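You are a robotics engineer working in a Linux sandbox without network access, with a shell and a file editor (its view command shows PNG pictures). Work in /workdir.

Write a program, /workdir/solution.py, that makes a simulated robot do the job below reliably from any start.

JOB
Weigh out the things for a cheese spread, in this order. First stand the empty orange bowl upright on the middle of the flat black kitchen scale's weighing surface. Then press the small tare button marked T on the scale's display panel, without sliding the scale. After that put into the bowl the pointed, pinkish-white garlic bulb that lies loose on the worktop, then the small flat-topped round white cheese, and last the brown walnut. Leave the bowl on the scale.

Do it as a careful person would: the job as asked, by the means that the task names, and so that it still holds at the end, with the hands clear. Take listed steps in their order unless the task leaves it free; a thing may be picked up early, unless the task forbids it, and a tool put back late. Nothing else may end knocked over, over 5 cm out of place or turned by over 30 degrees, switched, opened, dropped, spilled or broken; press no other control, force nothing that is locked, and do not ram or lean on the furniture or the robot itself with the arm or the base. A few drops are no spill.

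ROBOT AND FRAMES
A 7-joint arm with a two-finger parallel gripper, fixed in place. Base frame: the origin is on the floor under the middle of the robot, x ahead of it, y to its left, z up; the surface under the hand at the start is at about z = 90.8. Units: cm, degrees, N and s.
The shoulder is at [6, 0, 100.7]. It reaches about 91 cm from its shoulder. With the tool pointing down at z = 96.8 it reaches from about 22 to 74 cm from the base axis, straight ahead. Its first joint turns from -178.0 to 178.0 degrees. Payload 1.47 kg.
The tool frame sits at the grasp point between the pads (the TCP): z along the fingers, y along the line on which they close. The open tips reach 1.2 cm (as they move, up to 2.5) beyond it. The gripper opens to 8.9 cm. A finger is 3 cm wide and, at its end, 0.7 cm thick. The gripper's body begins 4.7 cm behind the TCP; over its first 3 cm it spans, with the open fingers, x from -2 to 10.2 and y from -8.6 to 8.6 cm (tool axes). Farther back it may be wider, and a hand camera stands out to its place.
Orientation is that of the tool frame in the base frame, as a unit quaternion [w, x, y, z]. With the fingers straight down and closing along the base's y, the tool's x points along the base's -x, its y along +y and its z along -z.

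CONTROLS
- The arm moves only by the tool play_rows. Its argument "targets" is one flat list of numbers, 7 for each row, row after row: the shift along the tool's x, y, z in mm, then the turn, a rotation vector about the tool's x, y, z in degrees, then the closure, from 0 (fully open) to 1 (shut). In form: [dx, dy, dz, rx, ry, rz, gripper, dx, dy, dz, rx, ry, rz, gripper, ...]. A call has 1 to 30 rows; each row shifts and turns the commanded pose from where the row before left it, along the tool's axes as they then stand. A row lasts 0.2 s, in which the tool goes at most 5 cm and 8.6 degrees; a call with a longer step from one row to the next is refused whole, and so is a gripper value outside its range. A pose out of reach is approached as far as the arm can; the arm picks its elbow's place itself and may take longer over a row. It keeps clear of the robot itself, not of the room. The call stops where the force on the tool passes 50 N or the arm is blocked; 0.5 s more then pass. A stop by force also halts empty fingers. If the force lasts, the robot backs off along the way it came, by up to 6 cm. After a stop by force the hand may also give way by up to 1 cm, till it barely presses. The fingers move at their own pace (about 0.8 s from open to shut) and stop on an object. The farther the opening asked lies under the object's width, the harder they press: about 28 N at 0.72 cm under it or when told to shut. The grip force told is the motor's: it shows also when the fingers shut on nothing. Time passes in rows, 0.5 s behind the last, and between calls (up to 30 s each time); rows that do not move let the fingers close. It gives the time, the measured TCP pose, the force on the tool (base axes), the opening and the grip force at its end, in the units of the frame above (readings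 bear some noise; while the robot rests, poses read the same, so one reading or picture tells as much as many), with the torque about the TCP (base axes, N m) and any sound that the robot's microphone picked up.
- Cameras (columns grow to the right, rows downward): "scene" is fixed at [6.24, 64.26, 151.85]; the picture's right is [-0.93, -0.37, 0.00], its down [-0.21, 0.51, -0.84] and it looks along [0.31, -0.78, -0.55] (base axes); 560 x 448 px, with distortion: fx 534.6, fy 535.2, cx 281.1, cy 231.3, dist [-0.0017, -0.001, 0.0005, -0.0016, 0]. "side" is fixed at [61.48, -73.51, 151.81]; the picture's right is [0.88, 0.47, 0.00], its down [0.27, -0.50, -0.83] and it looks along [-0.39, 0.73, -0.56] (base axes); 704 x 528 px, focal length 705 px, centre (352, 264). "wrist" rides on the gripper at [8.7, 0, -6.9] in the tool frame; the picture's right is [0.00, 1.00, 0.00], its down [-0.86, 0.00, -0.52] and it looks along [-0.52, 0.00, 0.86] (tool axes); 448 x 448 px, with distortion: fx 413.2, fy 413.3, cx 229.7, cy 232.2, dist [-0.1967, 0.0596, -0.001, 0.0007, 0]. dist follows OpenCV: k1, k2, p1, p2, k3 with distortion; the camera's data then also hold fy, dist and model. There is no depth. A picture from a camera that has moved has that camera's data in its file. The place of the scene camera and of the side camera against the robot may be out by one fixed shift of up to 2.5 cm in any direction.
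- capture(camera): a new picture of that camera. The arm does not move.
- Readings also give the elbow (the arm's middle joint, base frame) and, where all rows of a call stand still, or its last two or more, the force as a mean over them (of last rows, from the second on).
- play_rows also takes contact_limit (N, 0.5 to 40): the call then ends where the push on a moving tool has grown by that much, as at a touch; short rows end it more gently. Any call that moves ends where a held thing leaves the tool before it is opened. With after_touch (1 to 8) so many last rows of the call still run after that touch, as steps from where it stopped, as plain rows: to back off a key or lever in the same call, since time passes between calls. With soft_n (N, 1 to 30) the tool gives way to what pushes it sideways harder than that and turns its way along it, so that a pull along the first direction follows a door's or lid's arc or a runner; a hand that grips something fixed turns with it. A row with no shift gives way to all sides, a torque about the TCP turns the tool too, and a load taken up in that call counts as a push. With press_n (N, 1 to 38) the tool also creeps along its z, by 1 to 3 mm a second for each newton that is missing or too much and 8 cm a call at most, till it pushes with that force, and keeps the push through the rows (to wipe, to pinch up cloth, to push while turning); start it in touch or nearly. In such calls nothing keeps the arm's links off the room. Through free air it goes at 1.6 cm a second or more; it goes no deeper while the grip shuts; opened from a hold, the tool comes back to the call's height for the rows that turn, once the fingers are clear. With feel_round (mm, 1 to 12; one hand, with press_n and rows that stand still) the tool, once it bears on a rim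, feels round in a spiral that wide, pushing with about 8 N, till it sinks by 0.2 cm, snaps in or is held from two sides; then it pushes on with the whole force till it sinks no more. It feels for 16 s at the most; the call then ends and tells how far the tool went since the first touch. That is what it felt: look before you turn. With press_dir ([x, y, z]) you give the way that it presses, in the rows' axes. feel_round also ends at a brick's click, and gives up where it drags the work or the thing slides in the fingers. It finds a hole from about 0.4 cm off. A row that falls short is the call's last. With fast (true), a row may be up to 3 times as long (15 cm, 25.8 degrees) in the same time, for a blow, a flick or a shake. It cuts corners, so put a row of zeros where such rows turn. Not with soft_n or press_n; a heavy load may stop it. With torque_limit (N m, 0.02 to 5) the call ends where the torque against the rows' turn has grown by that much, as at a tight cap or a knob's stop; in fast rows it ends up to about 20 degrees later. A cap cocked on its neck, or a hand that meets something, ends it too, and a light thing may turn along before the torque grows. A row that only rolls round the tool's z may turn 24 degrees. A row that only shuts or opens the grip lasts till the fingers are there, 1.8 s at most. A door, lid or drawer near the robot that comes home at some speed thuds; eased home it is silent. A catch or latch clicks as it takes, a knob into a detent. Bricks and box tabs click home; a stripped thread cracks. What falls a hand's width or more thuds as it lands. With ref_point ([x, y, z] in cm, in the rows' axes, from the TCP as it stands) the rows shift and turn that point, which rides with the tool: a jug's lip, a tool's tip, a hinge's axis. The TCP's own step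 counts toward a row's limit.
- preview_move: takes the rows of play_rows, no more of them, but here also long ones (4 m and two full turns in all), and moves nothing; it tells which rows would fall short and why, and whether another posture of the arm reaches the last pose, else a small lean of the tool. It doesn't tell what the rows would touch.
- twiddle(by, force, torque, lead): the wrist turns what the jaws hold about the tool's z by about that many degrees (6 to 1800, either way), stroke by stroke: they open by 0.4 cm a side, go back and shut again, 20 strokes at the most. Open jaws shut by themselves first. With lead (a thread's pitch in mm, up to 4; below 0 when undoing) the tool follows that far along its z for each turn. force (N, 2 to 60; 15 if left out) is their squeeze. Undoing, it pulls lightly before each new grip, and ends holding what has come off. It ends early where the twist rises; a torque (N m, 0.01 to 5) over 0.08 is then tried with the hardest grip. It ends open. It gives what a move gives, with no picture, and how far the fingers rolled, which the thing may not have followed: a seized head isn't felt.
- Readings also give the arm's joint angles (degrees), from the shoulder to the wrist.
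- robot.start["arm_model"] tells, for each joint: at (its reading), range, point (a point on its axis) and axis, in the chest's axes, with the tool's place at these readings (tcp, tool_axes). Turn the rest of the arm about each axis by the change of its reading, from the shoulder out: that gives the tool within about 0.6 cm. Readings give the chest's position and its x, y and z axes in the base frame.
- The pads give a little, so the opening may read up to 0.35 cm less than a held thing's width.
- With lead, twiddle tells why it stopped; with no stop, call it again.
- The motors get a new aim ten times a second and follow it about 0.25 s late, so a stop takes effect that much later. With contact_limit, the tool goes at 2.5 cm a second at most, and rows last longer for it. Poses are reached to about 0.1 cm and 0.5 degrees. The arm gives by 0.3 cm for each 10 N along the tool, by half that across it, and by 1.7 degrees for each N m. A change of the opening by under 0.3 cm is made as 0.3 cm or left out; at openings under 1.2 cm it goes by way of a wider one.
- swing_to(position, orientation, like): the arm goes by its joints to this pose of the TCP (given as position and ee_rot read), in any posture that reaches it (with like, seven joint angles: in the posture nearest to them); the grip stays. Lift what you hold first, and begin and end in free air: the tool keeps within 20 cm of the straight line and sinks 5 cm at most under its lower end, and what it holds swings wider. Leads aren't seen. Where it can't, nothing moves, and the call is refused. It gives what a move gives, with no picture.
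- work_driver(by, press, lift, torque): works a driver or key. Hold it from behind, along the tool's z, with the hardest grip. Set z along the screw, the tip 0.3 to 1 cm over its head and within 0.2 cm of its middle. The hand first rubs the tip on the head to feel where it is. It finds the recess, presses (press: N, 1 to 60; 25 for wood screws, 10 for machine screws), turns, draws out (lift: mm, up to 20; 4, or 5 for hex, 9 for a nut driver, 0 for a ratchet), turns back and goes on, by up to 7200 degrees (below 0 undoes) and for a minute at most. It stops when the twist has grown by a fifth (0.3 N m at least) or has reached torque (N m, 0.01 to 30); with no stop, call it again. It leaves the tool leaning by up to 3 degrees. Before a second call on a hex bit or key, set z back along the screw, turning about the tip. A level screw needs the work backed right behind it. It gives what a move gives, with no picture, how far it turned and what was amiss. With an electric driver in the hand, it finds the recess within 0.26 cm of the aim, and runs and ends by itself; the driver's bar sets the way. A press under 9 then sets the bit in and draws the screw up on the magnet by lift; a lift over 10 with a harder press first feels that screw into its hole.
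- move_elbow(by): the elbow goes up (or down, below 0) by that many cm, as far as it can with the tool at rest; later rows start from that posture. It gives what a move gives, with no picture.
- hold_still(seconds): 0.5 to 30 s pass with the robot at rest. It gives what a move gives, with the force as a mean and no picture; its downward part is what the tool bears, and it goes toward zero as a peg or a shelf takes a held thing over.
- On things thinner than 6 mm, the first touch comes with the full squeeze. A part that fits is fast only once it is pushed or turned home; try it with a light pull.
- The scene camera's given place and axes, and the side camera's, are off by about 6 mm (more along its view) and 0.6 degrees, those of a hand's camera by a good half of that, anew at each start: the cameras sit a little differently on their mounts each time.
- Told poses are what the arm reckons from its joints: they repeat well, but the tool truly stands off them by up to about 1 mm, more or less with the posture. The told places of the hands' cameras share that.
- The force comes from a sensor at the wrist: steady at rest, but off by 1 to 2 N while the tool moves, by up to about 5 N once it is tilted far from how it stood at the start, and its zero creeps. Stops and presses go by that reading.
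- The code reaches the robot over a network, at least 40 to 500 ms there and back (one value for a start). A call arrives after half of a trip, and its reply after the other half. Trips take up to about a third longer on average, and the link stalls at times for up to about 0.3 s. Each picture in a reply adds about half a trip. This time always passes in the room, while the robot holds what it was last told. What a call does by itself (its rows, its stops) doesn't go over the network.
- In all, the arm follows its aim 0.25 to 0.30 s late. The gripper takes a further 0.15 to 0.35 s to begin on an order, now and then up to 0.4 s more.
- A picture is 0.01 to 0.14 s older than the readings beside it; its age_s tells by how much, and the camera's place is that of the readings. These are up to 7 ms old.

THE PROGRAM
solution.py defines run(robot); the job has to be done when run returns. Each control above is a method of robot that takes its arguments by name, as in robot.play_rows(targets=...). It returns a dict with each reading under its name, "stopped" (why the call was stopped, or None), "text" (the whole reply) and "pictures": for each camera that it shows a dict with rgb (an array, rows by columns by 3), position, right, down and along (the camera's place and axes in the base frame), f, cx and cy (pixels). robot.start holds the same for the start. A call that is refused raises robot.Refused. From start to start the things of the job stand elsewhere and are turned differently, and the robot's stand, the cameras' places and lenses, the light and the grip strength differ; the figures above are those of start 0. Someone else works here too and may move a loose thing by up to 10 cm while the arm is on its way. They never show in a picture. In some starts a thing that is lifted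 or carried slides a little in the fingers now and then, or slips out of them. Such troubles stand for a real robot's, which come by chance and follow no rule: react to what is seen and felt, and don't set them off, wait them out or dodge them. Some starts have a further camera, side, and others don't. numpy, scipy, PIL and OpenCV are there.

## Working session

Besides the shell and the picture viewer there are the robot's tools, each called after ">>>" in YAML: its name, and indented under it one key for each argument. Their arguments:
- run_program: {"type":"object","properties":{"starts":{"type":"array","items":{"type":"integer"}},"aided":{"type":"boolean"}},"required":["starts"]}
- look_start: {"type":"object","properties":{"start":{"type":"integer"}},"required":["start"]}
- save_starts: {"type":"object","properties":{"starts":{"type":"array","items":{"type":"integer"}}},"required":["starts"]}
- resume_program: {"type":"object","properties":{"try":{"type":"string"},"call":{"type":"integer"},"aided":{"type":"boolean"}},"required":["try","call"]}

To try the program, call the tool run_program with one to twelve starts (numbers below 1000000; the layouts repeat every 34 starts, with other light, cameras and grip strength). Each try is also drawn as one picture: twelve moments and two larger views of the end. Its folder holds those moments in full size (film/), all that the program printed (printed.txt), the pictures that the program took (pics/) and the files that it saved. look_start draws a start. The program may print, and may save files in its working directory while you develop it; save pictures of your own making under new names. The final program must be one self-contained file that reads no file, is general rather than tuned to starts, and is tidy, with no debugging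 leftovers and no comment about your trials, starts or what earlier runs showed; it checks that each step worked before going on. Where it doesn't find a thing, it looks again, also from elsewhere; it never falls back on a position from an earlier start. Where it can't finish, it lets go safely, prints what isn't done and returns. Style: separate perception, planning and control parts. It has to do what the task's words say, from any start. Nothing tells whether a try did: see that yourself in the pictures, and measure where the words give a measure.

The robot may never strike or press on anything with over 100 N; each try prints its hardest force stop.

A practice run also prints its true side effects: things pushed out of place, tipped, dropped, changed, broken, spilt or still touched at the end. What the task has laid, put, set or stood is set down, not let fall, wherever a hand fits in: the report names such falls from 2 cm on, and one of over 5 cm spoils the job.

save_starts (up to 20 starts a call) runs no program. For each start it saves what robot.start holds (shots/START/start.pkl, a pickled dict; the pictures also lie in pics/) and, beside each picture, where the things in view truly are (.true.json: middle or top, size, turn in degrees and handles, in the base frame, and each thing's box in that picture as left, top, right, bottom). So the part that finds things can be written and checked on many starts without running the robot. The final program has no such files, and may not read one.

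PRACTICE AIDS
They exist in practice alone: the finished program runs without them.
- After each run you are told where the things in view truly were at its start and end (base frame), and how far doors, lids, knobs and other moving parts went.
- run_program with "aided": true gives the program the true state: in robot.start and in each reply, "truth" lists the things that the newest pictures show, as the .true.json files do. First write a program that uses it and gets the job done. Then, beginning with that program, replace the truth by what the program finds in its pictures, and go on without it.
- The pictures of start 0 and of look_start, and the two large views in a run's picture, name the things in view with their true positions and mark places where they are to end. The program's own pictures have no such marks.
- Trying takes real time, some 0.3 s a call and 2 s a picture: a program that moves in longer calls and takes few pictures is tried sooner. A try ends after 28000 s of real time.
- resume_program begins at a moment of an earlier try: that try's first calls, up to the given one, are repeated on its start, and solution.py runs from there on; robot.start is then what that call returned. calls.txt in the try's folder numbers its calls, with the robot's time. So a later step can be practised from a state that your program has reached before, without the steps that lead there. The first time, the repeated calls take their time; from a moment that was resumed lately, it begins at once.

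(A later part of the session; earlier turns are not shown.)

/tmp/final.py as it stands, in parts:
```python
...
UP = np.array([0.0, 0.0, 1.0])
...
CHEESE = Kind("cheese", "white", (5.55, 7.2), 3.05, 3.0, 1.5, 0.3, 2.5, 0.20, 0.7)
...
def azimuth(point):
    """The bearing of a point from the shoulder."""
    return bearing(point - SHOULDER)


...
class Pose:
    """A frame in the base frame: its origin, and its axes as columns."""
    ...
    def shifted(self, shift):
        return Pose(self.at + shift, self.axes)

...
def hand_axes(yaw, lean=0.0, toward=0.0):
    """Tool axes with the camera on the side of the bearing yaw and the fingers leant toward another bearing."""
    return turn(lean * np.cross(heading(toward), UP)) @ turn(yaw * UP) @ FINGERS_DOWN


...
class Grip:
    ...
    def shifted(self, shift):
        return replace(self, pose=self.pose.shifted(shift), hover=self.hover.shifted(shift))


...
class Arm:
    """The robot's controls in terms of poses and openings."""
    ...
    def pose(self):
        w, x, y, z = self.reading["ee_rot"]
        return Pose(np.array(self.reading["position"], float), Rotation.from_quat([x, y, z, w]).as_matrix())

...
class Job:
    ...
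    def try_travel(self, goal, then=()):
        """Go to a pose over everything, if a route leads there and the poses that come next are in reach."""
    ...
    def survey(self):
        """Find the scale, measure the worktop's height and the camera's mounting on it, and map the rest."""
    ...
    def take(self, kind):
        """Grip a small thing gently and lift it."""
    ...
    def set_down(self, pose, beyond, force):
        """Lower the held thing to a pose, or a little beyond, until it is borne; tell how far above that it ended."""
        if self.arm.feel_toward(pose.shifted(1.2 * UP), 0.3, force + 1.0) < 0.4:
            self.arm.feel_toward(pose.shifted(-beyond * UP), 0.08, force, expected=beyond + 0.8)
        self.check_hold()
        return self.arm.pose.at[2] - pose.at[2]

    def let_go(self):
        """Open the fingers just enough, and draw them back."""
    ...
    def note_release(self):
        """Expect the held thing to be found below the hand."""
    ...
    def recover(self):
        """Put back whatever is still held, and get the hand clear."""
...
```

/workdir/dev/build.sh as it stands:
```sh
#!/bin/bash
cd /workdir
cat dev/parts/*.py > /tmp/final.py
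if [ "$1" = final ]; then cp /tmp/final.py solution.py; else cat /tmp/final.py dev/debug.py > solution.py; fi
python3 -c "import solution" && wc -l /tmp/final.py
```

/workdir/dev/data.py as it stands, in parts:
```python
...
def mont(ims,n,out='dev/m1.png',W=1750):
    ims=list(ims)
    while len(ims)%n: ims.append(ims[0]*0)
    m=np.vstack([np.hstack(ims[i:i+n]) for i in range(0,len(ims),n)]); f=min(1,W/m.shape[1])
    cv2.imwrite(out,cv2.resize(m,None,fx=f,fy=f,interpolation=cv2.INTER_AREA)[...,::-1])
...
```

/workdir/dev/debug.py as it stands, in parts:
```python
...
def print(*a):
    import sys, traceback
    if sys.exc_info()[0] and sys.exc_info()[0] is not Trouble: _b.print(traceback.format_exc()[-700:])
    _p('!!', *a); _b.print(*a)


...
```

View /workdir/runs/020_start104/film.png

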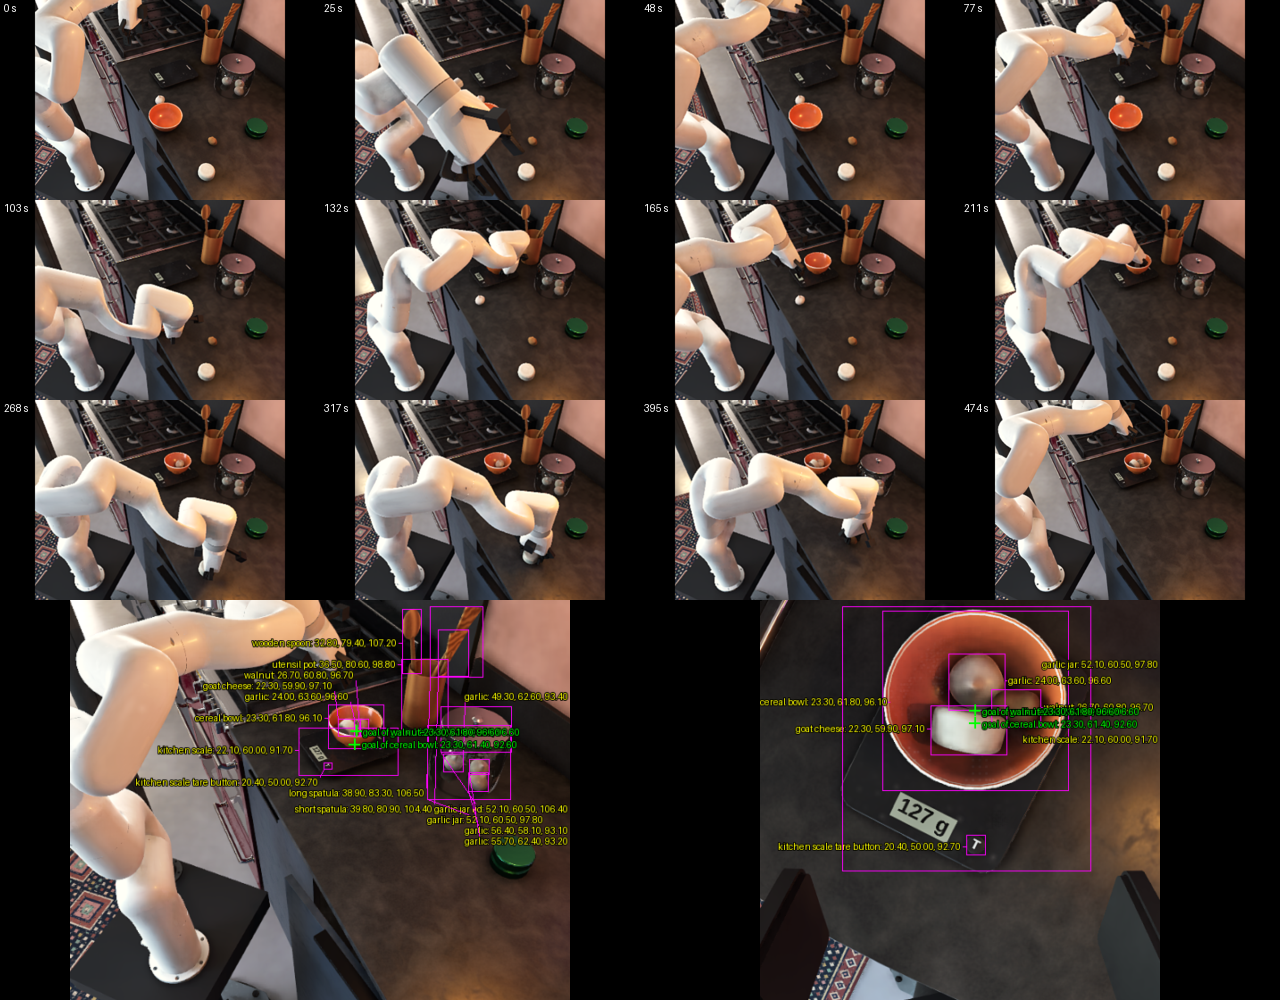

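```bash
cd /workdir && cat > solution.py <<'EOF'
def run(robot):
    print(robot.start["text"][:700])
    r = robot.capture(camera="wrist")
    for t in r.get("truth") or []:
        if "cheese" in t["name"]: print(t)
    robot.capture(camera="scene")
EOF
python3 - <<'EOF'
import cv2,numpy as np,sys
sys.path.insert(0,'dev')
from data import mont
ims=[]
for n in (161,164,169,172,196,199,202,207,210,233,256,269):
    im=cv2.imread(f'runs/020_start104/pics/{n:03d}_wrist.png')[...,::-1].copy(); cv2.putText(im,str(n),(5,22),0,0.7,(255,255,0),2); ims.append(im)
mont(ims,4,W=1500)
EOF
```

```text
(no output)
```

>>> resume_program:
  try: "020_start104"
  call: 188
  aided: true

```text
start 104: the program ran to its end; ended at 324 s after 2 calls; force stops 0; side effects: goat cheese is still touched; picture: runs/022_start104/film.png
truly, at the start (base frame, cm): cereal bowl middle [30.5, 26.6, 94.3], turned 148.0 degrees; kitchen scale pan top [23.3, 61.4, 92.6], turned -42.0 degrees; kitchen scale tare button middle [20.4, 50.0, 92.7], slid to -0.0 (shut 0.0, open 0.2); garlic middle [23.2, 38.2, 93.1], turned -40.0 degrees; goat cheese middle [52.2, 11.4, 92.3], turned -98.0 degrees; walnut middle [50.9, 25.4, 91.9], turned -37.0 degrees; kitchen scale middle [22.1, 60.0, 91.7], turned -42.0 degrees
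truly, at the end (base frame, cm): cereal bowl middle [23.3, 61.8, 96.1], turned 158.0 degrees; kitchen scale pan top [23.3, 61.4, 92.6], turned -42.0 degrees; kitchen scale tare button middle [20.4, 50.0, 92.7], slid to -0.0 (shut 0.0, open 0.2); garlic middle [23.9, 63.4, 96.5], turned -46.0 degrees; goat cheese middle [52.1, 18.4, 94.8], turned -76.0 degrees; walnut middle [50.9, 25.4, 91.9], turned -37.0 degrees; herb tin middle [66.1, 37.2, 93.1], turned -132.0 degrees; garlic middle [56.4, 58.1, 93.1], turned -55.0 degrees; kitchen roll holder middle [89.2, 34.5, 105.5], turned -132.0 degrees; kitchen roll middle [89.2, 34.5, 103.2], turned -132.0 degrees; garlic jar middle [52.1, 60.5, 97.8], turned -132.0 degrees; garlic jar lid middle [52.1, 60.5, 106.4], turned -132.0 degrees; garlic middle [49.3, 62.6, 93.4], turned 75.0 degrees; garlic middle [55.7, 62.4, 93.2], turned 8.0 degrees
truly, parts that move: kitchen scale tare button slides from 0 (shut) to 2 (open) mm: -0 at the start, -0 to 1.1 on the way, -0 at the end
t: 322.9
position: [52.09, 18.55, 95.96]
ee_rot: [0.004, 0.791, 0.612, 0.0]
force: [0.1, -0.4, -0.9]
wrist_torque: [0.06, 0.03, 0.01]
width: 5.88
grasp_force: 6.3
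joint angles: [20.9, 5.5, 1.2, 111.6, -0.6, 62.8, -53.0]
elbow: [13.49, 3.0, 129.41]
joints allow a turn about the tool's z of: [230.0, -120.0]
chest position: [-0.01, 0.0, 100.7]
chest axes: [[1.0, 0.0, 0.0], [0.0, 1.0, 0.0], [0.0, 0.0, 1.0]]
{'name': 'goat cheese', 'centre': [52.1, 18.4, 94.8], 'size': [6.0, 6.0, 3.0], 'yaw': -76.0, 'tilt': 0, 'foot_top_z': [93.3, 96.3]}
```

View /workdir/dev/m1.png

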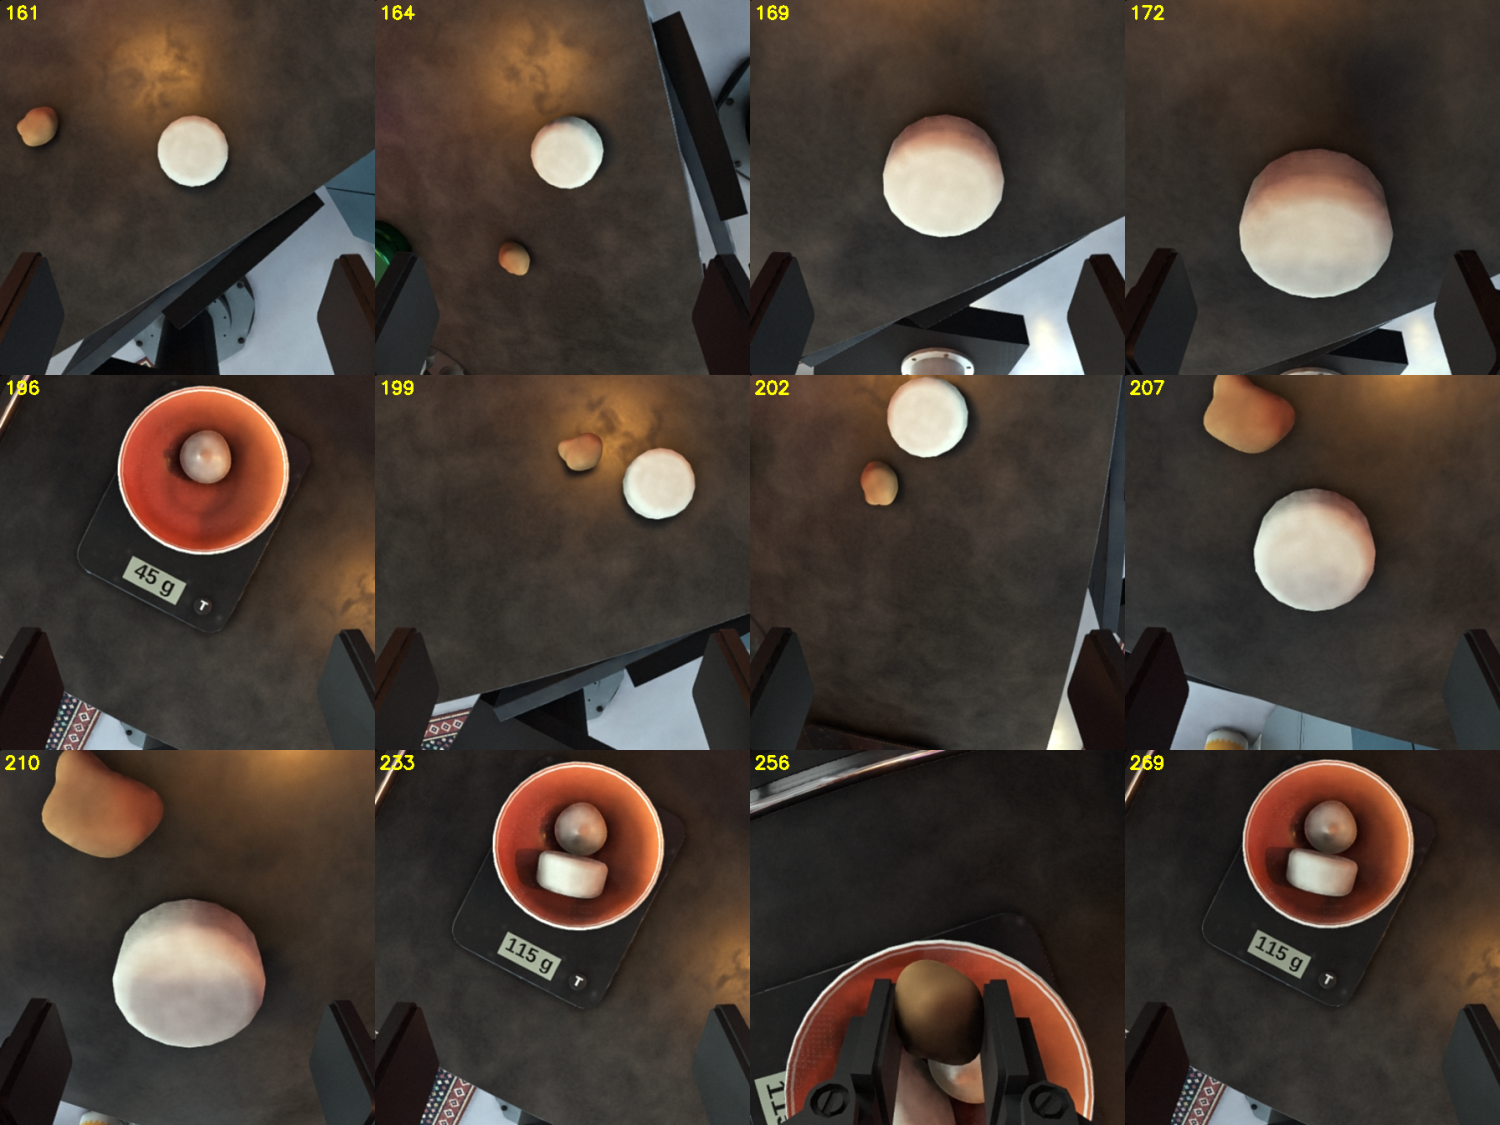

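>>> resume_program:
  try: "020_start104"
  call: 190
  aided: true

```text
start 104: the program ran to its end; ended at 333 s after 2 calls; force stops 0; side effects: goat cheese is still touched; picture: runs/023_start104/film.png
truly, at the start (base frame, cm): cereal bowl middle [30.5, 26.6, 94.3], turned 148.0 degrees; kitchen scale pan top [23.3, 61.4, 92.6], turned -42.0 degrees; kitchen scale tare button middle [20.4, 50.0, 92.7], slid to -0.0 (shut 0.0, open 0.2); garlic middle [23.2, 38.2, 93.1], turned -40.0 degrees; goat cheese middle [52.2, 11.4, 92.3], turned -98.0 degrees; walnut middle [50.9, 25.4, 91.9], turned -37.0 degrees; kitchen scale middle [22.1, 60.0, 91.7], turned -42.0 degrees
truly, at the end (base frame, cm): cereal bowl middle [23.3, 61.8, 96.1], turned 158.0 degrees; kitchen scale tare button middle [20.4, 50.0, 92.7], slid to -0.0 (shut 0.0, open 0.2); garlic middle [23.9, 63.4, 96.5], turned -46.0 degrees; goat cheese middle [22.8, 60.1, 104.3], turned -75.0 degrees; walnut middle [50.9, 25.4, 91.9], turned -37.0 degrees; kitchen scale middle [22.1, 60.0, 91.7], turned -42.0 degrees; wooden spoon middle [32.8, 79.4, 107.2], turned -132.0 degrees; utensil pot middle [36.5, 80.6, 98.8], turned -132.0 degrees; short spatula middle [39.8, 80.9, 104.4], turned -132.0 degrees; garlic jar lid middle [52.1, 60.5, 106.4], turned -132.0 degrees; garlic middle [49.3, 62.6, 93.4], turned 75.0 degrees; long spatula middle [38.9, 83.3, 106.5], turned -132.0 degrees; garlic jar middle [52.1, 60.5, 97.8], turned -132.0 degrees; garlic middle [55.7, 62.4, 93.2], turned 8.0 degrees; garlic middle [56.4, 58.1, 93.1], turned -55.0 degrees
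truly, parts that move: kitchen scale tare button slides from 0 (shut) to 2 (open) mm: -0 at the start, -0 to -0 on the way, -0 at the end
t: 331.9
position: [22.47, 59.47, 105.65]
ee_rot: [-0.158, 0.77, 0.583, 0.207]
force: [0.3, 0.1, -1.2]
wrist_torque: [0.01, 0.07, 0.05]
width: 5.8
grasp_force: 5.2
joint angles: [46.4, 6.5, 29.3, 107.2, -5.6, 37.0, 4.0]
elbow: [9.59, 7.5, 129.31]
joints allow a turn about the tool's z of: [170.0, -180.0]
chest position: [-0.01, 0.0, 100.7]
chest axes: [[1.0, 0.0, 0.0], [0.0, 1.0, 0.0], [0.0, 0.0, 1.0]]
{'name': 'goat cheese', 'centre': [22.8, 60.1, 104.3], 'size': [6.0, 6.0, 3.0], 'yaw': -75.0, 'tilt': 32, 'foot_top_z': [100.9, 107.7]}
```

```bash
cd /workdir && grep -n "add cheese" -A48 runs/021_start104/trace.txt | cut -c1-200; grep -l "held thing left" runs/*/printed.txt | while read f; do echo $f $(grep -o "put the [a-z]* \|stand the\|in row [0-9]*" $f | tr '\n' ' '); done
```

```text
113:>> add cheese
114->> take cheese
115->> locate cheese
116-      [132] play n=13  t=228.0 p=[46.27, 9.98, 112.07] F=[-0.5, 0.2, -0.8] w=8.84(8.90) gf=0.2 J3=-15 
117-      pic 37 cereal [23.1, 61.4, 96.1]/0 garlic [23.6, 63.0, 96.4]/14 goat c [52.2, 11.4, 92.3]/0 walnut [50.9, 25.4, 91.9]/46
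118-      [135] play n=11  t=232.2 p=[48.85, 6.84, 112.12] F=[-0.4, 0.4, -0.3] w=8.88(8.90) gf=0.1 J3=-6 
119-      pic 38 cereal [23.1, 61.4, 96.1]/0 garlic [23.6, 63.0, 96.4]/14 goat c [52.2, 11.4, 92.3]/0 walnut [50.9, 25.4, 91.9]/46
120-   = triangulate ([52.14 11.5  92.09], 0.04)
121-   = locate Blob
122-      [138] play n=11  t=236.7 p=[52.06, 11.48, 100.73] F=[-0.4, 0.0, -0.6] w=8.88(8.90) gf=0.1 J3=0 
123-   = travel_to_first Grip(Pose([52.14 11.5  93.47] roll -1 lean [0. 0. 0.]) w 6.08)
124-      [139] move n=0  t=237.9 p=[52.05, 11.49, 100.72] F=[-0.2, 0.3, -0.8] w=8.84(0.00) gf=0.0 J3=0 ['out of reach, approached as far as the arm can: row 1']
125-      pic 39 cereal [23.1, 61.4, 96.1]/0 garlic [23.6, 63.0, 96.4]/14 goat c [52.2, 11.4, 92.3]/0 walnut [50.9, 25.4, 91.9]/46
126-   = still_lies_at True
127-      [141] play n=3  t=240.1 p=[52.15, 11.45, 96.71] F=[-0.3, 0.1, -0.3] w=8.84(8.90) gf=0.1 J3=0 
128-      [142] play n=2  t=241.4 p=[52.15, 11.47, 96.73] F=[-0.1, 0.4, 0.1] w=8.44(8.48) gf=0.1 J3=0 
129-      pic 40 cereal [23.1, 61.4, 96.1]/0 garlic [23.6, 63.0, 96.4]/14 goat c [52.2, 11.4, 92.3]/0 walnut [50.9, 25.4, 91.9]/46
130-   = still_lies_at True
131-      [144] play n=11 3.0 t=245.2 p=[52.19, 11.47, 93.46] F=[-0.1, -0.2, -0.2] w=8.44(8.48) gf=0.1 J3=1 
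132-      [145] play n=2  t=246.9 p=[52.18, 11.47, 93.46] F=[-0.1, 0.1, -0.1] w=6.56(6.58) gf=0.1 J3=1 
133-      [146] play n=2  t=248.8 p=[52.18, 11.47, 93.45] F=[-0.2, 0.3, -0.5] w=6.96(6.93) gf=0.1 J3=1 
134-      [147] play n=2  t=250.6 p=[52.18, 11.47, 93.45] F=[-0.3, 0.3, -0.1] w=6.36(6.36) gf=0.1 J3=1 
135-      [148] play n=2  t=252.5 p=[52.18, 11.47, 93.45] F=[-0.5, 0.1, -0.1] w=6.64(6.71) gf=0.1 J3=1 
136-      [149] play n=2  t=254.2 p=[52.19, 11.47, 93.45] F=[-0.3, 0.0, -0.5] w=6.16(6.14) gf=0.1 J3=1 
137-      [150] play n=2  t=256.1 p=[52.18, 11.47, 93.45] F=[-0.1, 0.1, -0.1] w=6.43(6.49) gf=0.1 J3=1 
138-      [151] play n=2  t=257.9 p=[52.19, 11.48, 93.45] F=[-0.5, 0.4, -0.1] w=5.96(5.92) gf=0.5 J3=1 
139-      [152] play n=2  t=259.2 p=[52.18, 11.47, 93.45] F=[-0.4, 0.3, -0.2] w=6.28(6.27) gf=0.1 J3=1 
140-      [153] play n=2  t=260.8 p=[52.18, 11.47, 93.46] F=[-0.5, 0.4, -0.1] w=5.88(5.70) gf=5.5 J3=1 
141-      [154] play n=3  t=262.3 p=[52.12, 11.48, 95.95] F=[0.3, 0.1, -0.9] w=5.88(5.70) gf=5.9 J3=0 
142-      [156] play n=25  t=271.6 p=[22.3, 59.09, 105.82] F=[0.4, -0.2, -1.7] w=5.88(5.70) gf=5.4 J3=-1 
143-   = travel_to_first Pose([22.09 59.   99.91] roll 0 lean [ -0. -30.   0.])
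144-      pic 41 cereal [23.1, 61.4, 96.1]/0 garlic [23.6, 63.0, 96.4]/14 goat c [22.6, 59.6, 104.8]/30 walnut [50.9, 25.4, 91.9]/46
145-   = bowl_may_stand_at True
146-      [158] play n=16 2.2 t=276.5 p=[22.03, 58.88, 101.05] F=[0.1, 0.5, -1.2] w=5.88(5.70) gf=5.4 J3=-2 
147-      [159] play n=30 1.2 t=283.5 p=[22.08, 58.93, 98.81] F=[0.1, 0.2, -0.5] w=5.88(5.70) gf=5.1 J3=-3 ["stopped in row 30: the force on the tool changed by as much as was asked; the commanded pos
148-   = set_down -1.10
149-      [160] play n=1  t=284.7 p=[22.1, 58.92, 99.1] F=[0.4, 0.3, -1.8] w=5.88(5.70) gf=5.5 J3=-2 
150->> let_go
151-      [161] play n=2  t=286.4 p=[22.11, 58.93, 99.11] F=[0.4, -0.1, -1.1] w=6.64(6.68) gf=0.1 J3=-2 
152-      [162] play n=5  t=288.4 p=[22.08, 58.89, 100.36] F=[0.4, -0.1, -0.8] w=6.64(6.68) gf=0.1 J3=-2 
153-      [163] play n=2  t=290.1 p=[22.07, 58.88, 100.34] F=[0.1, -0.2, -0.7] w=7.24(7.28) gf=0.0 J3=-2 
154-      [164] play n=5  t=292.1 p=[22.09, 58.82, 105.36] F=[0.0, 0.2, -1.1] w=7.24(7.28) gf=0.1 J3=-2 
155->> is_in_bowl cheese
156->> look_at_scale
157-      [166] play n=4  t=294.5 p=[19.61, 51.67, 117.24] F=[0.6, 0.3, -0.6] w=7.24(7.28) gf=0.1 J3=4 
158-      [167] play n=2  t=296.3 p=[19.6, 51.69, 117.21] F=[0.4, 0.2, -0.8] w=8.84(8.90) gf=0.0 J3=4 
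159-      pic 42 cereal [23.1, 61.4, 96.1]/0 garlic [23.7, 63.0, 96.4]/15 goat c [22.5, 59.9, 97.1]/58 walnut [50.9, 25.4, 91.9]/46
160-   = see_bowl [22.86 61.41 92.51]
161-   = look_at_scale (View, [22.86 61.41 92.51])
runs/013_start4/printed.txt put the cheese in row 15
runs/014_start3/printed.txt put the cheese in row 29
runs/016_start21/printed.txt put the cheese in row 5 put the cheese
runs/017_start21/printed.txt in row 5
runs/018_start21/printed.txt in row 5
runs/019_start32/printed.txt stand the put the garlic put the cheese put the cheese put the cheese in row 17 put the walnut
runs/020_start102/printed.txt stand the put the cheese in row 14
runs/020_start104/printed.txt put the cheese in row 7 put the cheese in row 23 put the walnut
runs/020_start107/printed.txt put the cheese in row 10
runs/020_start111/printed.txt stand the put the cheese in row 3
```

>>> resume_program:
  try: "020_start104"
  call: 190

```text
start 104: the program ran to its end; ended at 333 s after 2 calls; force stops 0; side effects: goat cheese is still touched; picture: runs/024_start104/film.png
truly, at the start (base frame, cm): cereal bowl middle [30.5, 26.6, 94.3], turned 148.0 degrees; kitchen scale pan top [23.3, 61.4, 92.6], turned -42.0 degrees; kitchen scale tare button middle [20.4, 50.0, 92.7], slid to -0.0 (shut 0.0, open 0.2); garlic middle [23.2, 38.2, 93.1], turned -40.0 degrees; goat cheese middle [52.2, 11.4, 92.3], turned -98.0 degrees; walnut middle [50.9, 25.4, 91.9], turned -37.0 degrees; kitchen scale middle [22.1, 60.0, 91.7], turned -42.0 degrees
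truly, at the end (base frame, cm): cereal bowl middle [23.3, 61.8, 96.1], turned 158.0 degrees; kitchen scale tare button middle [20.4, 50.0, 92.7], slid to -0.0 (shut 0.0, open 0.2); garlic middle [23.9, 63.4, 96.5], turned -46.0 degrees; goat cheese middle [22.8, 60.0, 104.4], turned -74.0 degrees; walnut middle [50.9, 25.4, 91.9], turned -37.0 degrees; kitchen scale middle [22.1, 60.0, 91.7], turned -42.0 degrees; wooden spoon middle [32.8, 79.4, 107.2], turned -132.0 degrees; utensil pot middle [36.5, 80.6, 98.8], turned -132.0 degrees; short spatula middle [39.8, 80.9, 104.4], turned -132.0 degrees; garlic jar lid middle [52.1, 60.5, 106.4], turned -132.0 degrees; garlic middle [49.3, 62.6, 93.4], turned 75.0 degrees; long spatula middle [38.9, 83.3, 106.5], turned -132.0 degrees; garlic jar middle [52.1, 60.5, 97.8], turned -132.0 degrees; garlic middle [55.7, 62.4, 93.2], turned 8.0 degrees; garlic middle [56.4, 58.1, 93.1], turned -55.0 degrees
truly, parts that move: kitchen scale tare button slides from 0 (shut) to 2 (open) mm: -0 at the start, -0 to -0 on the way, -0 at the end
t: 331.8
position: [22.47, 59.5, 105.7]
ee_rot: [-0.155, 0.77, 0.583, 0.209]
force: [0.1, -0.2, -1.2]
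wrist_torque: [0.05, 0.04, 0.04]
width: 5.84
grasp_force: 5.5
joint angles: [46.6, 6.6, 29.3, 107.0, -6.2, 37.2, 4.5]
elbow: [9.59, 7.5, 129.31]
joints allow a turn about the tool's z of: [170.0, -180.0]
chest position: [-0.01, 0.0, 100.7]
chest axes: [[1.0, 0.0, 0.0], [0.0, 1.0, 0.0], [0.0, 0.0, 1.0]]
```

```bash
cd /workdir && python3 - <<'EOF'
import glob,re
# width and grip force along each carry, in all traced runs
for f in sorted(glob.glob('runs/01[3469]_*/trace.txt')+glob.glob('runs/021_*/trace.txt')):
    cur=None; seq={}
    for l in open(f):
        m=re.match(r'>> (add (\w+)|stand_bowl)',l)
        if m: cur=(m.group(2) or 'bowl')+str(len(seq)); seq[cur]=[]
        m=re.search(r'w=([\d.]+)\(([\d.]+)\) gf=([\d.]+)',l)
        if m and cur and (float(m.group(3))>1.2 or 'left the tool' in l) and float(m.group(1))>0.05: seq[cur].append(f'{m.group(1)}/{m.group(3)}'+('!' if 'left the tool' in l else ''))
    out=[]
    for k,v in seq.items():
        ws=[float(x.split('/')[0]) for x in v]
        if v and (max(ws[1:] or ws)-min(ws)>0.06 or any('!' in x for x in v)): out.append(k+' '+' '.join(v))
    if out: print(f.split('/')[1],' | '.join(out))
EOF
```

```text
013_start31 walnut4 2.96/2.4 2.96/9.9 2.96/10.0 2.89/8.1 2.89/8.1 2.89/8.4 2.89/7.7
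013_start4 garlic1 4.52/3.9 4.52/9.6 4.52/10.2 4.45/8.9 4.45/8.6 4.45/8.5 4.45/8.5 4.45/7.7 | cheese2 5.88/4.9 5.88/4.2 5.64/0.1! | cheese3 5.88/2.6 5.88/4.4 5.88/4.6 5.81/3.1 5.81/3.7 5.85/3.4 5.85/3.2
013_start5 cheese2 5.82/24.9 5.89/9.5 5.82/8.8 5.82/9.8 5.82/9.0 5.82/8.9 5.82/9.2 | walnut3 3.87/3.7 3.68/8.1 3.52/8.8 3.39/10.2 3.36/9.1 3.36/7.6 3.36/8.4 3.36/8.5 3.33/8.2 3.33/7.7
014_start11 garlic2 4.69/3.7 4.69/8.2 4.69/8.0 4.62/7.1 4.59/6.9 4.59/6.7 4.59/7.2
014_start14 bowl0 0.88/23.8 0.65/24.0 0.40/22.1 0.40/22.8 0.29/21.8 0.29/21.2 0.29/21.6 | garlic2 4.45/4.2 4.45/9.2 4.45/8.5 4.36/7.7 4.36/7.0 4.36/7.0 4.36/7.6
014_start15 bowl0 1.29/27.9 1.22/27.6 1.22/27.8 1.16/27.6 1.16/27.7 1.16/27.8 1.16/28.1 | walnut3 2.99/10.2 2.99/9.5 2.89/8.4 2.89/7.9 2.89/7.6 2.89/7.8
014_start2 garlic1 4.48/9.4 4.48/10.6 4.35/5.5 4.35/5.3 4.35/5.2 | cheese2 5.92/4.1 5.92/4.1 5.88/6.4 5.88/6.2 5.84/6.2 5.88/5.0
014_start3 cheese2 5.92/2.7 5.89/5.1 5.89/4.6 5.70/0.1! | walnut4 3.17/8.9 3.17/9.0 2.91/4.3 2.91/3.9 2.91/3.9 2.91/4.2
014_start8 walnut3 3.17/6.4 3.17/6.3 3.17/10.3 3.17/10.1 2.93/4.9 2.93/5.2 2.93/4.4 2.93/4.5
016_start17 garlic1 4.29/6.0 4.29/6.6 4.29/10.4 4.29/10.5 4.21/7.7 4.21/8.6 4.21/8.5 4.21/8.2 4.21/8.5
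016_start20 cheese3 5.88/5.8 5.88/7.6 5.88/7.2 5.80/6.5 5.80/5.8 5.80/5.8
016_start21 cheese2 5.84/3.7 5.84/5.4 5.84/5.3 5.57/0.1! | walnut5 2.96/9.5 2.96/9.6 2.88/8.4 2.88/8.2 2.88/7.9 2.88/8.3
016_start23 garlic1 4.43/2.7 4.43/9.4 4.43/9.1 4.28/5.6 4.28/5.7 4.25/5.3
016_start24 bowl0 1.03/25.8 1.03/26.5 0.97/26.1 0.97/26.0 0.97/25.1 0.97/25.3 0.97/26.2 | garlic1 4.49/10.8 4.49/10.6 4.31/8.0 4.31/7.6 4.31/8.1 4.31/8.5 | cheese2 5.92/2.9 5.87/4.6 5.87/5.2 5.81/2.5 5.81/2.2 5.81/2.7 5.81/2.9
016_start28 bowl0 1.17/23.1 1.17/22.8 1.05/23.3 1.05/23.0 1.05/23.1 1.05/22.5 1.05/22.9 | garlic1 4.53/20.8 4.53/10.3 4.53/10.7 4.44/9.3 4.44/8.9 4.44/8.8 4.44/8.6
019_start29 garlic2 4.48/1.4 4.48/7.3 4.48/6.9 4.39/4.8
019_start30 bowl0 1.16/20.2 1.16/20.0 1.16/19.9 2.64/1.8
019_start32 cheese5 5.92/1.5 5.92/3.7 5.92/4.3 5.65/0.2! | cheese6 5.92/5.0 5.92/5.2 5.67/0.0!
019_start34 bowl0 0.71/27.8 0.71/28.2 0.59/27.0
019_start35 cheese5 5.92/3.8 5.92/3.4 5.76/0.0!
021_start104 bowl0 1.16/27.8 1.16/28.2 1.16/28.3 1.16/27.4 1.04/27.4 1.04/28.0 1.04/27.5 | walnut3 2.96/8.9 2.96/11.7 2.96/11.8 2.88/9.7 2.88/10.7 2.88/10.2 2.88/10.6
```

```bash
cd /workdir && dev/build.sh final && cat > dev/exp_grip.py <<'EOF'


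SQ = [0.2]
_cg = Arm.close_gently
Arm.close_gently = lambda self, a, b, s: _cg(self, a, b, SQ[0])


def run(robot):
    job = Job(robot); job.survey(); arm = job.arm
    first = int(robot.start['position'][0] * 100 + robot.start['position'][1] * 100) % 2
    out = []
    for n in range(8):
        SQ[0] = (0.2, 0.55)[(n + first) % 2]
        rec = ['sq%.2f' % SQ[0]]
        def note(): rec.append('%.2f/%.0f' % (arm.width, arm.reading['grasp_force']))
        try:
            job.take(CHEESE); note()
            grip = job.held[1]
            at = job.scene.scale.at * 0.7 + grip.pose.at * 0.3; at[2] = job.scene.worktop + 13
            az = azimuth(at)
            job.try_travel(Pose(at, hand_axes(az, 30, az))) or job.try_travel(Pose(at + 5 * UP, hand_axes(az, 30, az))); note()
            job.try_travel(grip.pose.shifted(3 * UP)); note()
            job.set_down(grip.pose, 1.0, 2.0); job.note_release(); job.let_go()
        except Trouble as e:
            note(); rec.append('LOST' if 'left' in str(e) or 'slipped' in str(e) else 'other:' + str(e)[:30])
            try: job.recover()
            except Trouble: pass
        out.append(' '.join(rec))
    open('exp.txt', 'w').write('\n'.join(out) + '\n')
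EOF
cat dev/exp_grip.py >> solution.py
```

```text
1482 /tmp/final.py
```

>>> run_program:
  starts: [102,104,107,111,3,4,21,24,32,20]
  aided: true

```text
start 102: the program ran to its end; ended at 492 s after 322 calls; force stops 0; side effects: none; picture: runs/025_start102/film.png
truly, at the start (base frame, cm): cereal bowl middle [52.2, -6.1, 94.3], turned -92.0 degrees; kitchen scale pan top [40.1, 23.9, 92.6], turned -90.0 degrees; kitchen scale tare button middle [29.7, 18.3, 92.7], slid to -0.0 (shut 0.0, open 0.2); garlic middle [34.2, -36.4, 93.1], turned -135.0 degrees; goat cheese middle [38.9, -27.1, 92.3], turned 127.0 degrees; walnut middle [40.6, -15.7, 92.0], turned -99.0 degrees; herb tin middle [51.2, -24.0, 93.1], turned 0.0 degrees
truly, at the end (base frame, cm): cereal bowl middle [52.2, -6.1, 94.3], turned -92.0 degrees; kitchen scale pan top [40.1, 23.9, 92.6], turned -90.0 degrees; kitchen scale tare button middle [29.7, 18.3, 92.7], slid to -0.0 (shut 0.0, open 0.2); garlic middle [34.2, -36.4, 93.1], turned -135.0 degrees; goat cheese middle [38.7, -26.3, 92.3], turned 129.0 degrees; walnut middle [40.6, -15.7, 92.0], turned -99.0 degrees; herb tin middle [51.2, -24.0, 93.1], turned 0.0 degrees; kitchen roll holder middle [79.6, -42.7, 105.6], turned -180.0 degrees; kitchen roll middle [79.6, -42.7, 103.3], turned -180.0 degrees
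truly, parts that move: kitchen scale tare button slides from 0 (shut) to 2 (open) mm: -0 at the start, -0 to -0 on the way, -0 at the end

start 104: the program ran to its end; ended at 565 s after 321 calls; force stops 0; side effects: none; picture: runs/025_start104/film.png
truly, at the start (base frame, cm): cereal bowl middle [30.5, 26.6, 94.3], turned 148.0 degrees; kitchen scale pan top [23.3, 61.4, 92.6], turned -42.0 degrees; kitchen scale tare button middle [20.4, 50.0, 92.7], slid to -0.0 (shut 0.0, open 0.2); garlic middle [23.2, 38.2, 93.1], turned -40.0 degrees; goat cheese middle [52.2, 11.4, 92.3], turned -98.0 degrees; walnut middle [50.9, 25.4, 91.9], turned -37.0 degrees; kitchen scale middle [22.1, 60.0, 91.7], turned -42.0 degrees
truly, at the end (base frame, cm): cereal bowl middle [30.5, 26.6, 94.3], turned 148.0 degrees; kitchen scale pan top [23.3, 61.4, 92.6], turned -42.0 degrees; kitchen scale tare button middle [20.4, 50.0, 92.7], slid to -0.0 (shut 0.0, open 0.2); garlic middle [23.2, 38.2, 93.1], turned -40.0 degrees; goat cheese middle [51.5, 15.7, 92.3], turned -126.0 degrees; walnut middle [50.9, 25.4, 91.9], turned -37.0 degrees; herb tin middle [66.1, 37.2, 93.1], turned -132.0 degrees; kitchen roll holder middle [89.2, 34.5, 105.5], turned -132.0 degrees; kitchen roll middle [89.2, 34.5, 103.2], turned -132.0 degrees; garlic middle [56.4, 58.1, 93.1], turned -55.0 degrees; garlic jar middle [52.1, 60.5, 97.8], turned -132.0 degrees
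truly, parts that move: kitchen scale tare button slides from 0 (shut) to 2 (open) mm: -0 at the start, -0 to -0 on the way, -0 at the end

start 107: the program ran to its end; ended at 461 s after 306 calls; force stops 0; side effects: none; picture: runs/025_start107/film.png
truly, at the start (base frame, cm): cereal bowl middle [49.6, 37.3, 93.7], turned -154.0 degrees; kitchen scale pan top [31.5, 45.6, 92.0], turned -48.0 degrees; kitchen scale tare button middle [27.5, 34.5, 92.1], slid to -0.0 (shut 0.0, open 0.2); garlic middle [55.0, 9.4, 92.5], turned 57.0 degrees; goat cheese middle [64.0, -4.5, 91.7], turned 66.0 degrees; walnut middle [65.5, 21.9, 91.4], turned -98.0 degrees; kitchen scale middle [30.2, 44.4, 91.1], turned -48.0 degrees; garlic jar lid middle [60.1, 54.5, 105.8], turned -138.0 degrees; herb tin middle [71.6, 17.0, 92.5], turned -138.0 degrees; garlic jar middle [60.1, 54.5, 97.2], turned -138.0 degrees
truly, at the end (base frame, cm): cereal bowl middle [49.6, 37.3, 93.7], turned -154.0 degrees; kitchen scale pan top [31.5, 45.6, 92.0], turned -48.0 degrees; kitchen scale tare button middle [27.5, 34.5, 92.1], slid to -0.0 (shut 0.0, open 0.2); garlic middle [55.0, 9.4, 92.5], turned 57.0 degrees; goat cheese middle [66.7, -10.3, 91.7], turned 66.0 degrees; walnut middle [65.5, 21.9, 91.4], turned -98.0 degrees; bread board middle [65.8, -37.1, 91.1], turned -138.0 degrees; herb tin middle [71.6, 17.0, 92.5], turned -138.0 degrees; bread basket middle [89.0, -27.0, 94.0], turned -138.0 degrees; bread roll middle [88.9, -27.0, 93.1]; kitchen roll middle [94.2, 24.7, 102.7], turned -138.0 degrees
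truly, parts that move: kitchen scale tare button slides from 0 (shut) to 2 (open) mm: -0 at the start, -0 to -0 on the way, -0 at the end

start 111: the program ran to its end; ended at 475 s after 304 calls; force stops 0; side effects: none; picture: runs/025_start111/film.png
truly, at the start (base frame, cm): cereal bowl middle [32.6, 20.2, 93.5], turned 171.0 degrees; kitchen scale pan top [39.6, 40.8, 91.8], turned -84.0 degrees; kitchen scale tare button middle [29.9, 34.1, 91.9], slid to -0.0 (shut 0.0, open 0.2); garlic middle [50.1, 12.5, 92.3], turned -94.0 degrees; goat cheese middle [56.4, -25.3, 91.5], turned 177.0 degrees; walnut middle [41.4, 3.3, 91.2], turned 177.0 degrees; herb tin middle [55.7, -5.7, 92.3], turned 6.0 degrees; garlic jar lid middle [70.6, 9.5, 105.6], turned -174.0 degrees
truly, at the end (base frame, cm): cereal bowl middle [32.6, 20.2, 93.5], turned 171.0 degrees; kitchen scale pan top [39.6, 40.8, 91.8], turned -84.0 degrees; kitchen scale tare button middle [29.9, 34.1, 91.9], slid to -0.0 (shut 0.0, open 0.2); garlic middle [50.1, 12.5, 92.3], turned -94.0 degrees; goat cheese middle [58.2, -25.5, 91.5], turned -130.0 degrees; walnut middle [41.4, 3.3, 91.2], turned 177.0 degrees; herb tin middle [55.7, -5.7, 92.3], turned 6.0 degrees; kitchen roll holder middle [81.1, -34.6, 104.8], turned -174.0 degrees; kitchen roll middle [81.1, -34.6, 102.5], turned -174.0 degrees; garlic middle [72.3, 4.9, 92.4], turned -97.0 degrees; garlic jar middle [70.6, 9.5, 97.0], turned -174.0 degrees; garlic jar lid middle [70.6, 9.5, 105.6], turned -174.0 degrees; garlic middle [74.6, 8.6, 92.5], turned -34.0 degrees; garlic middle [69.9, 12.9, 92.6], turned 33.0 degrees
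truly, parts that move: kitchen scale tare button slides from 0 (shut) to 2 (open) mm: -0 at the start, -0 to -0 on the way, -0 at the end; cooker timer knob turns from 0 (shut) to 300 (open) degrees: 0 at the start, 0 to 0 on the way, 0 at the end

start 3: the program ran to its end; ended at 548 s after 300 calls; force stops 0; side effects: none; picture: runs/025_start3/film.png
truly, at the start (base frame, cm): cereal bowl middle [26.4, 43.6, 95.4], turned 157.0 degrees; kitchen scale pan top [19.3, 66.1, 93.7], turned -46.0 degrees; kitchen scale tare button middle [15.6, 54.9, 93.8], slid to -0.0 (shut 0.0, open 0.2); garlic middle [38.5, 30.4, 94.2], turned -41.0 degrees; goat cheese middle [67.8, 8.1, 93.4], turned 61.0 degrees; walnut middle [58.2, 27.3, 93.0], turned 144.0 degrees
truly, at the end (base frame, cm): cereal bowl middle [26.4, 43.6, 95.4], turned 157.0 degrees; kitchen scale pan top [19.3, 66.1, 93.7], turned -46.0 degrees; kitchen scale tare button middle [15.6, 54.9, 93.8], slid to -0.0 (shut 0.0, open 0.2); garlic middle [38.5, 30.4, 94.2], turned -41.0 degrees; goat cheese middle [52.9, 21.7, 93.4], turned 57.0 degrees; walnut middle [58.2, 27.3, 93.0], turned 144.0 degrees; herb tin middle [60.3, 38.8, 94.2], turned -136.0 degrees; garlic middle [63.4, 61.1, 94.2], turned -59.0 degrees; garlic jar middle [59.2, 63.7, 98.9], turned -136.0 degrees; garlic jar lid middle [59.2, 63.7, 107.5], turned -136.0 degrees; kitchen roll holder middle [94.4, 35.1, 106.6], turned -136.0 degrees; kitchen roll middle [94.4, 35.1, 104.3], turned -136.0 degrees; garlic middle [56.7, 66.1, 94.5], turned 70.0 degrees
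truly, parts that move: kitchen scale tare button slides from 0 (shut) to 2 (open) mm: -0 at the start, -0 to -0 on the way, -0 at the end; cooker timer knob turns from 0 (shut) to 300 (open) degrees: 0 at the start, 0 to 0 on the way, 0 at the end

start 4: the program ran to its end; ended at 434 s after 299 calls; force stops 0; side effects: none; picture: runs/025_start4/film.png
truly, at the start (base frame, cm): cereal bowl middle [39.4, 35.2, 94.7], turned 82.0 degrees; kitchen scale pan top [20.4, 47.0, 93.0], turned -41.0 degrees; kitchen scale tare button middle [17.8, 35.6, 93.1], slid to -0.0 (shut 0.0, open 0.2); garlic middle [60.5, -4.0, 93.5], turned 112.0 degrees; goat cheese middle [70.0, 7.6, 92.7], turned -117.0 degrees; walnut middle [40.4, 10.3, 92.4], turned -84.0 degrees; herb tin middle [63.8, 23.9, 93.5], turned -131.0 degrees
truly, at the end (base frame, cm): cereal bowl middle [39.4, 35.2, 94.7], turned 82.0 degrees; kitchen scale pan top [20.4, 47.0, 93.0], turned -41.0 degrees; kitchen scale tare button middle [17.8, 35.6, 93.1], slid to -0.0 (shut 0.0, open 0.2); garlic middle [60.5, -4.0, 93.5], turned 112.0 degrees; goat cheese middle [66.6, 13.6, 92.7], turned -96.0 degrees; walnut middle [40.4, 10.3, 92.4], turned -84.0 degrees; herb tin middle [63.8, 23.9, 93.5], turned -131.0 degrees; kitchen roll middle [84.8, 34.9, 103.7], turned -131.0 degrees; kitchen roll holder middle [84.8, 34.9, 106.0], turned -131.0 degrees; bread basket middle [86.3, -17.2, 95.1], turned -131.0 degrees; bread roll middle [86.3, -17.2, 94.1]; air fryer timer dial middle [102.4, -4.6, 116.2], turned to 0.0 degrees (shut 0.0, open 270.0); bread board middle [64.6, -30.2, 92.1], turned -131.0 degrees
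truly, parts that move: kitchen scale tare button slides from 0 (shut) to 2 (open) mm: -0 at the start, -0 to -0 on the way, -0 at the end; air fryer timer dial turns from 0 (shut) to 270 (open) degrees: 0 at the start, 0 to 0 on the way, 0 at the end; air fryer drawer slides from 0 (shut) to 210 (open) mm: 0 at the start, 0 to 0 on the way, 0 at the end; air fryer heat dial turns from 0 (shut) to 240 (open) degrees: 0 at the start, 0 to 0 on the way, 0 at the end

start 21: the program ran to its end; ended at 462 s after 289 calls; force stops 0; side effects: none; picture: runs/025_start21/film.png
truly, at the start (base frame, cm): cereal bowl middle [46.3, 10.7, 94.6], turned 65.0 degrees; kitchen scale pan top [38.1, 30.1, 92.9], turned -87.0 degrees; kitchen scale tare button middle [28.0, 24.1, 93.0], slid to -0.0 (shut 0.0, open 0.2); garlic middle [35.7, -29.9, 93.4], turned 138.0 degrees; goat cheese middle [42.9, -21.8, 92.6], turned 93.0 degrees; walnut middle [40.9, -8.7, 92.2], turned -148.0 degrees; herb tin middle [51.1, -17.3, 93.4], turned 3.0 degrees
truly, at the end (base frame, cm): cereal bowl middle [46.1, 10.7, 94.6], turned 71.0 degrees; kitchen scale pan top [38.1, 30.1, 92.9], turned -87.0 degrees; kitchen scale tare button middle [28.0, 24.1, 93.0], slid to -0.0 (shut 0.0, open 0.2); garlic middle [35.7, -29.9, 93.4], turned 138.0 degrees; goat cheese middle [48.9, -10.2, 92.6], turned 38.0 degrees; walnut middle [40.9, -8.7, 92.2], turned -148.0 degrees; herb tin middle [51.1, -17.4, 93.4], turned 3.0 degrees; garlic middle [75.0, 5.0, 93.4], turned -100.0 degrees; garlic jar middle [73.6, 9.8, 98.1], turned -177.0 degrees; garlic jar lid middle [73.6, 9.8, 106.7], turned -177.0 degrees; garlic middle [73.2, 13.2, 93.6], turned 29.0 degrees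; garlic middle [77.5, 8.6, 93.5], turned -37.0 degrees; kitchen roll holder middle [81.2, -34.9, 105.8], turned -177.0 degrees; kitchen scale middle [36.3, 30.1, 92.0], turned -87.0 degrees
truly, parts that move: kitchen scale tare button slides from 0 (shut) to 2 (open) mm: -0 at the start, -0 to -0 on the way, -0 at the end

start 24: the program ran to its end; ended at 416 s after 313 calls; force stops 0; side effects: none; picture: runs/025_start24/film.png
truly, at the start (base frame, cm): cereal bowl middle [46.2, 22.4, 94.4], turned 8.0 degrees; kitchen scale pan top [27.8, 48.9, 92.7], turned -47.0 degrees; kitchen scale tare button middle [23.9, 37.8, 92.8], slid to -0.0 (shut 0.0, open 0.2); garlic middle [71.2, 9.0, 93.2], turned -116.0 degrees; goat cheese middle [58.1, -0.8, 92.4], turned -103.0 degrees; walnut middle [58.1, 28.6, 92.1], turned 50.0 degrees; kitchen scale middle [26.5, 47.7, 91.8], turned -47.0 degrees; garlic jar lid middle [57.3, 57.1, 106.5], turned -137.0 degrees
truly, at the end (base frame, cm): cereal bowl middle [46.2, 22.4, 94.4], turned 8.0 degrees; kitchen scale pan top [27.8, 48.9, 92.7], turned -47.0 degrees; kitchen scale tare button middle [23.9, 37.8, 92.8], slid to -0.0 (shut 0.0, open 0.2); garlic middle [71.2, 9.0, 93.2], turned -116.0 degrees; goat cheese middle [53.2, 6.4, 92.4], turned -114.0 degrees; walnut middle [58.1, 28.6, 92.1], turned 50.0 degrees; herb tin middle [68.3, 21.0, 93.2], turned -137.0 degrees; bread board middle [64.4, -34.4, 91.8], turned -137.0 degrees; kitchen roll middle [91.9, 27.9, 103.4], turned -137.0 degrees; kitchen roll holder middle [91.9, 27.9, 105.7], turned -137.0 degrees
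truly, parts that move: kitchen scale tare button slides from 0 (shut) to 2 (open) mm: -0 at the start, -0 to -0 on the way, -0 at the end

start 32: the program ran to its end; ended at 463 s after 323 calls; force stops 0; side effects: none; picture: runs/025_start32/film.png
truly, at the start (base frame, cm): cereal bowl middle [63.1, -9.6, 95.1], turned -14.0 degrees; kitchen scale pan top [61.2, 12.8, 93.4], turned -96.0 degrees; kitchen scale tare button middle [50.2, 8.5, 93.5], slid to -0.0 (shut 0.0, open 0.2); garlic middle [48.7, -21.1, 93.9], turned 140.0 degrees; goat cheese middle [54.7, -36.3, 93.1], turned 100.0 degrees; walnut middle [58.1, -24.7, 92.7], turned 116.0 degrees; kitchen scale middle [59.4, 13.0, 92.5], turned -96.0 degrees; cooker timer knob middle [46.6, 44.4, 85.2], turned to 0.0 degrees (shut 0.0, open 300.0)
truly, at the end (base frame, cm): cereal bowl middle [63.1, -9.6, 95.1], turned -14.0 degrees; kitchen scale pan top [61.2, 12.8, 93.4], turned -96.0 degrees; kitchen scale tare button middle [50.2, 8.5, 93.5], slid to -0.0 (shut 0.0, open 0.2); garlic middle [48.7, -21.1, 93.9], turned 140.0 degrees; goat cheese middle [57.7, -34.0, 93.1], turned 68.0 degrees; walnut middle [58.1, -24.7, 92.7], turned 116.0 degrees; herb tin middle [66.4, -36.1, 93.9], turned 174.0 degrees; garlic middle [85.9, -21.0, 93.9], turned -110.0 degrees; garlic jar middle [85.3, -16.1, 98.6], turned 174.0 degrees; garlic jar lid middle [85.3, -16.1, 107.2], turned 174.0 degrees; garlic middle [85.5, -12.6, 94.2], turned 20.0 degrees; garlic middle [89.0, -17.9, 94.0], turned -46.0 degrees; kitchen roll holder middle [85.7, -61.4, 106.3], turned 174.0 degrees; kitchen roll middle [85.7, -61.4, 104.0], turned 174.0 degrees
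truly, parts that move: kitchen scale tare button slides from 0 (shut) to 2 (open) mm: -0 at the start, -0 to -0 on the way, -0 at the end; cooker timer knob turns from 0 (shut) to 300 (open) degrees: 0 at the start, 0 to 0 on the way, 0 at the end

start 20: the program ran to its end; ended at 485 s after 327 calls; force stops 0; side effects: none; picture: runs/025_start20/film.png
truly, at the start (base frame, cm): cereal bowl middle [26.6, 28.0, 93.8], turned -27.0 degrees; kitchen scale pan top [11.6, 50.3, 92.1], turned -41.0 degrees; kitchen scale tare button middle [8.9, 38.8, 92.2], slid to -0.0 (shut 0.0, open 0.2); garlic middle [51.2, 13.6, 92.6], turned 46.0 degrees; goat cheese middle [57.1, -1.1, 91.8], turned -161.0 degrees; walnut middle [42.2, 38.4, 91.4], turned -12.0 degrees; herb tin middle [54.8, 26.7, 92.6], turned -131.0 degrees
truly, at the end (base frame, cm): cereal bowl middle [26.6, 28.0, 93.8], turned -27.0 degrees; kitchen scale pan top [11.6, 50.3, 92.1], turned -41.0 degrees; kitchen scale tare button middle [8.9, 38.8, 92.2], slid to -0.0 (shut 0.0, open 0.2); garlic middle [51.2, 13.6, 92.6], turned 46.0 degrees; goat cheese middle [56.2, -0.2, 91.8], turned -153.0 degrees; walnut middle [42.2, 38.4, 91.4], turned -12.0 degrees; herb tin middle [54.8, 26.7, 92.6], turned -131.0 degrees; bread board middle [66.0, -30.3, 91.2], turned -131.0 degrees; bread basket middle [87.9, -17.5, 94.1], turned -131.0 degrees; bread roll middle [87.8, -17.5, 93.1]
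truly, parts that move: kitchen scale tare button slides from 0 (shut) to 2 (open) mm: -0 at the start, -0 to -0 on the way, -0 at the end
```

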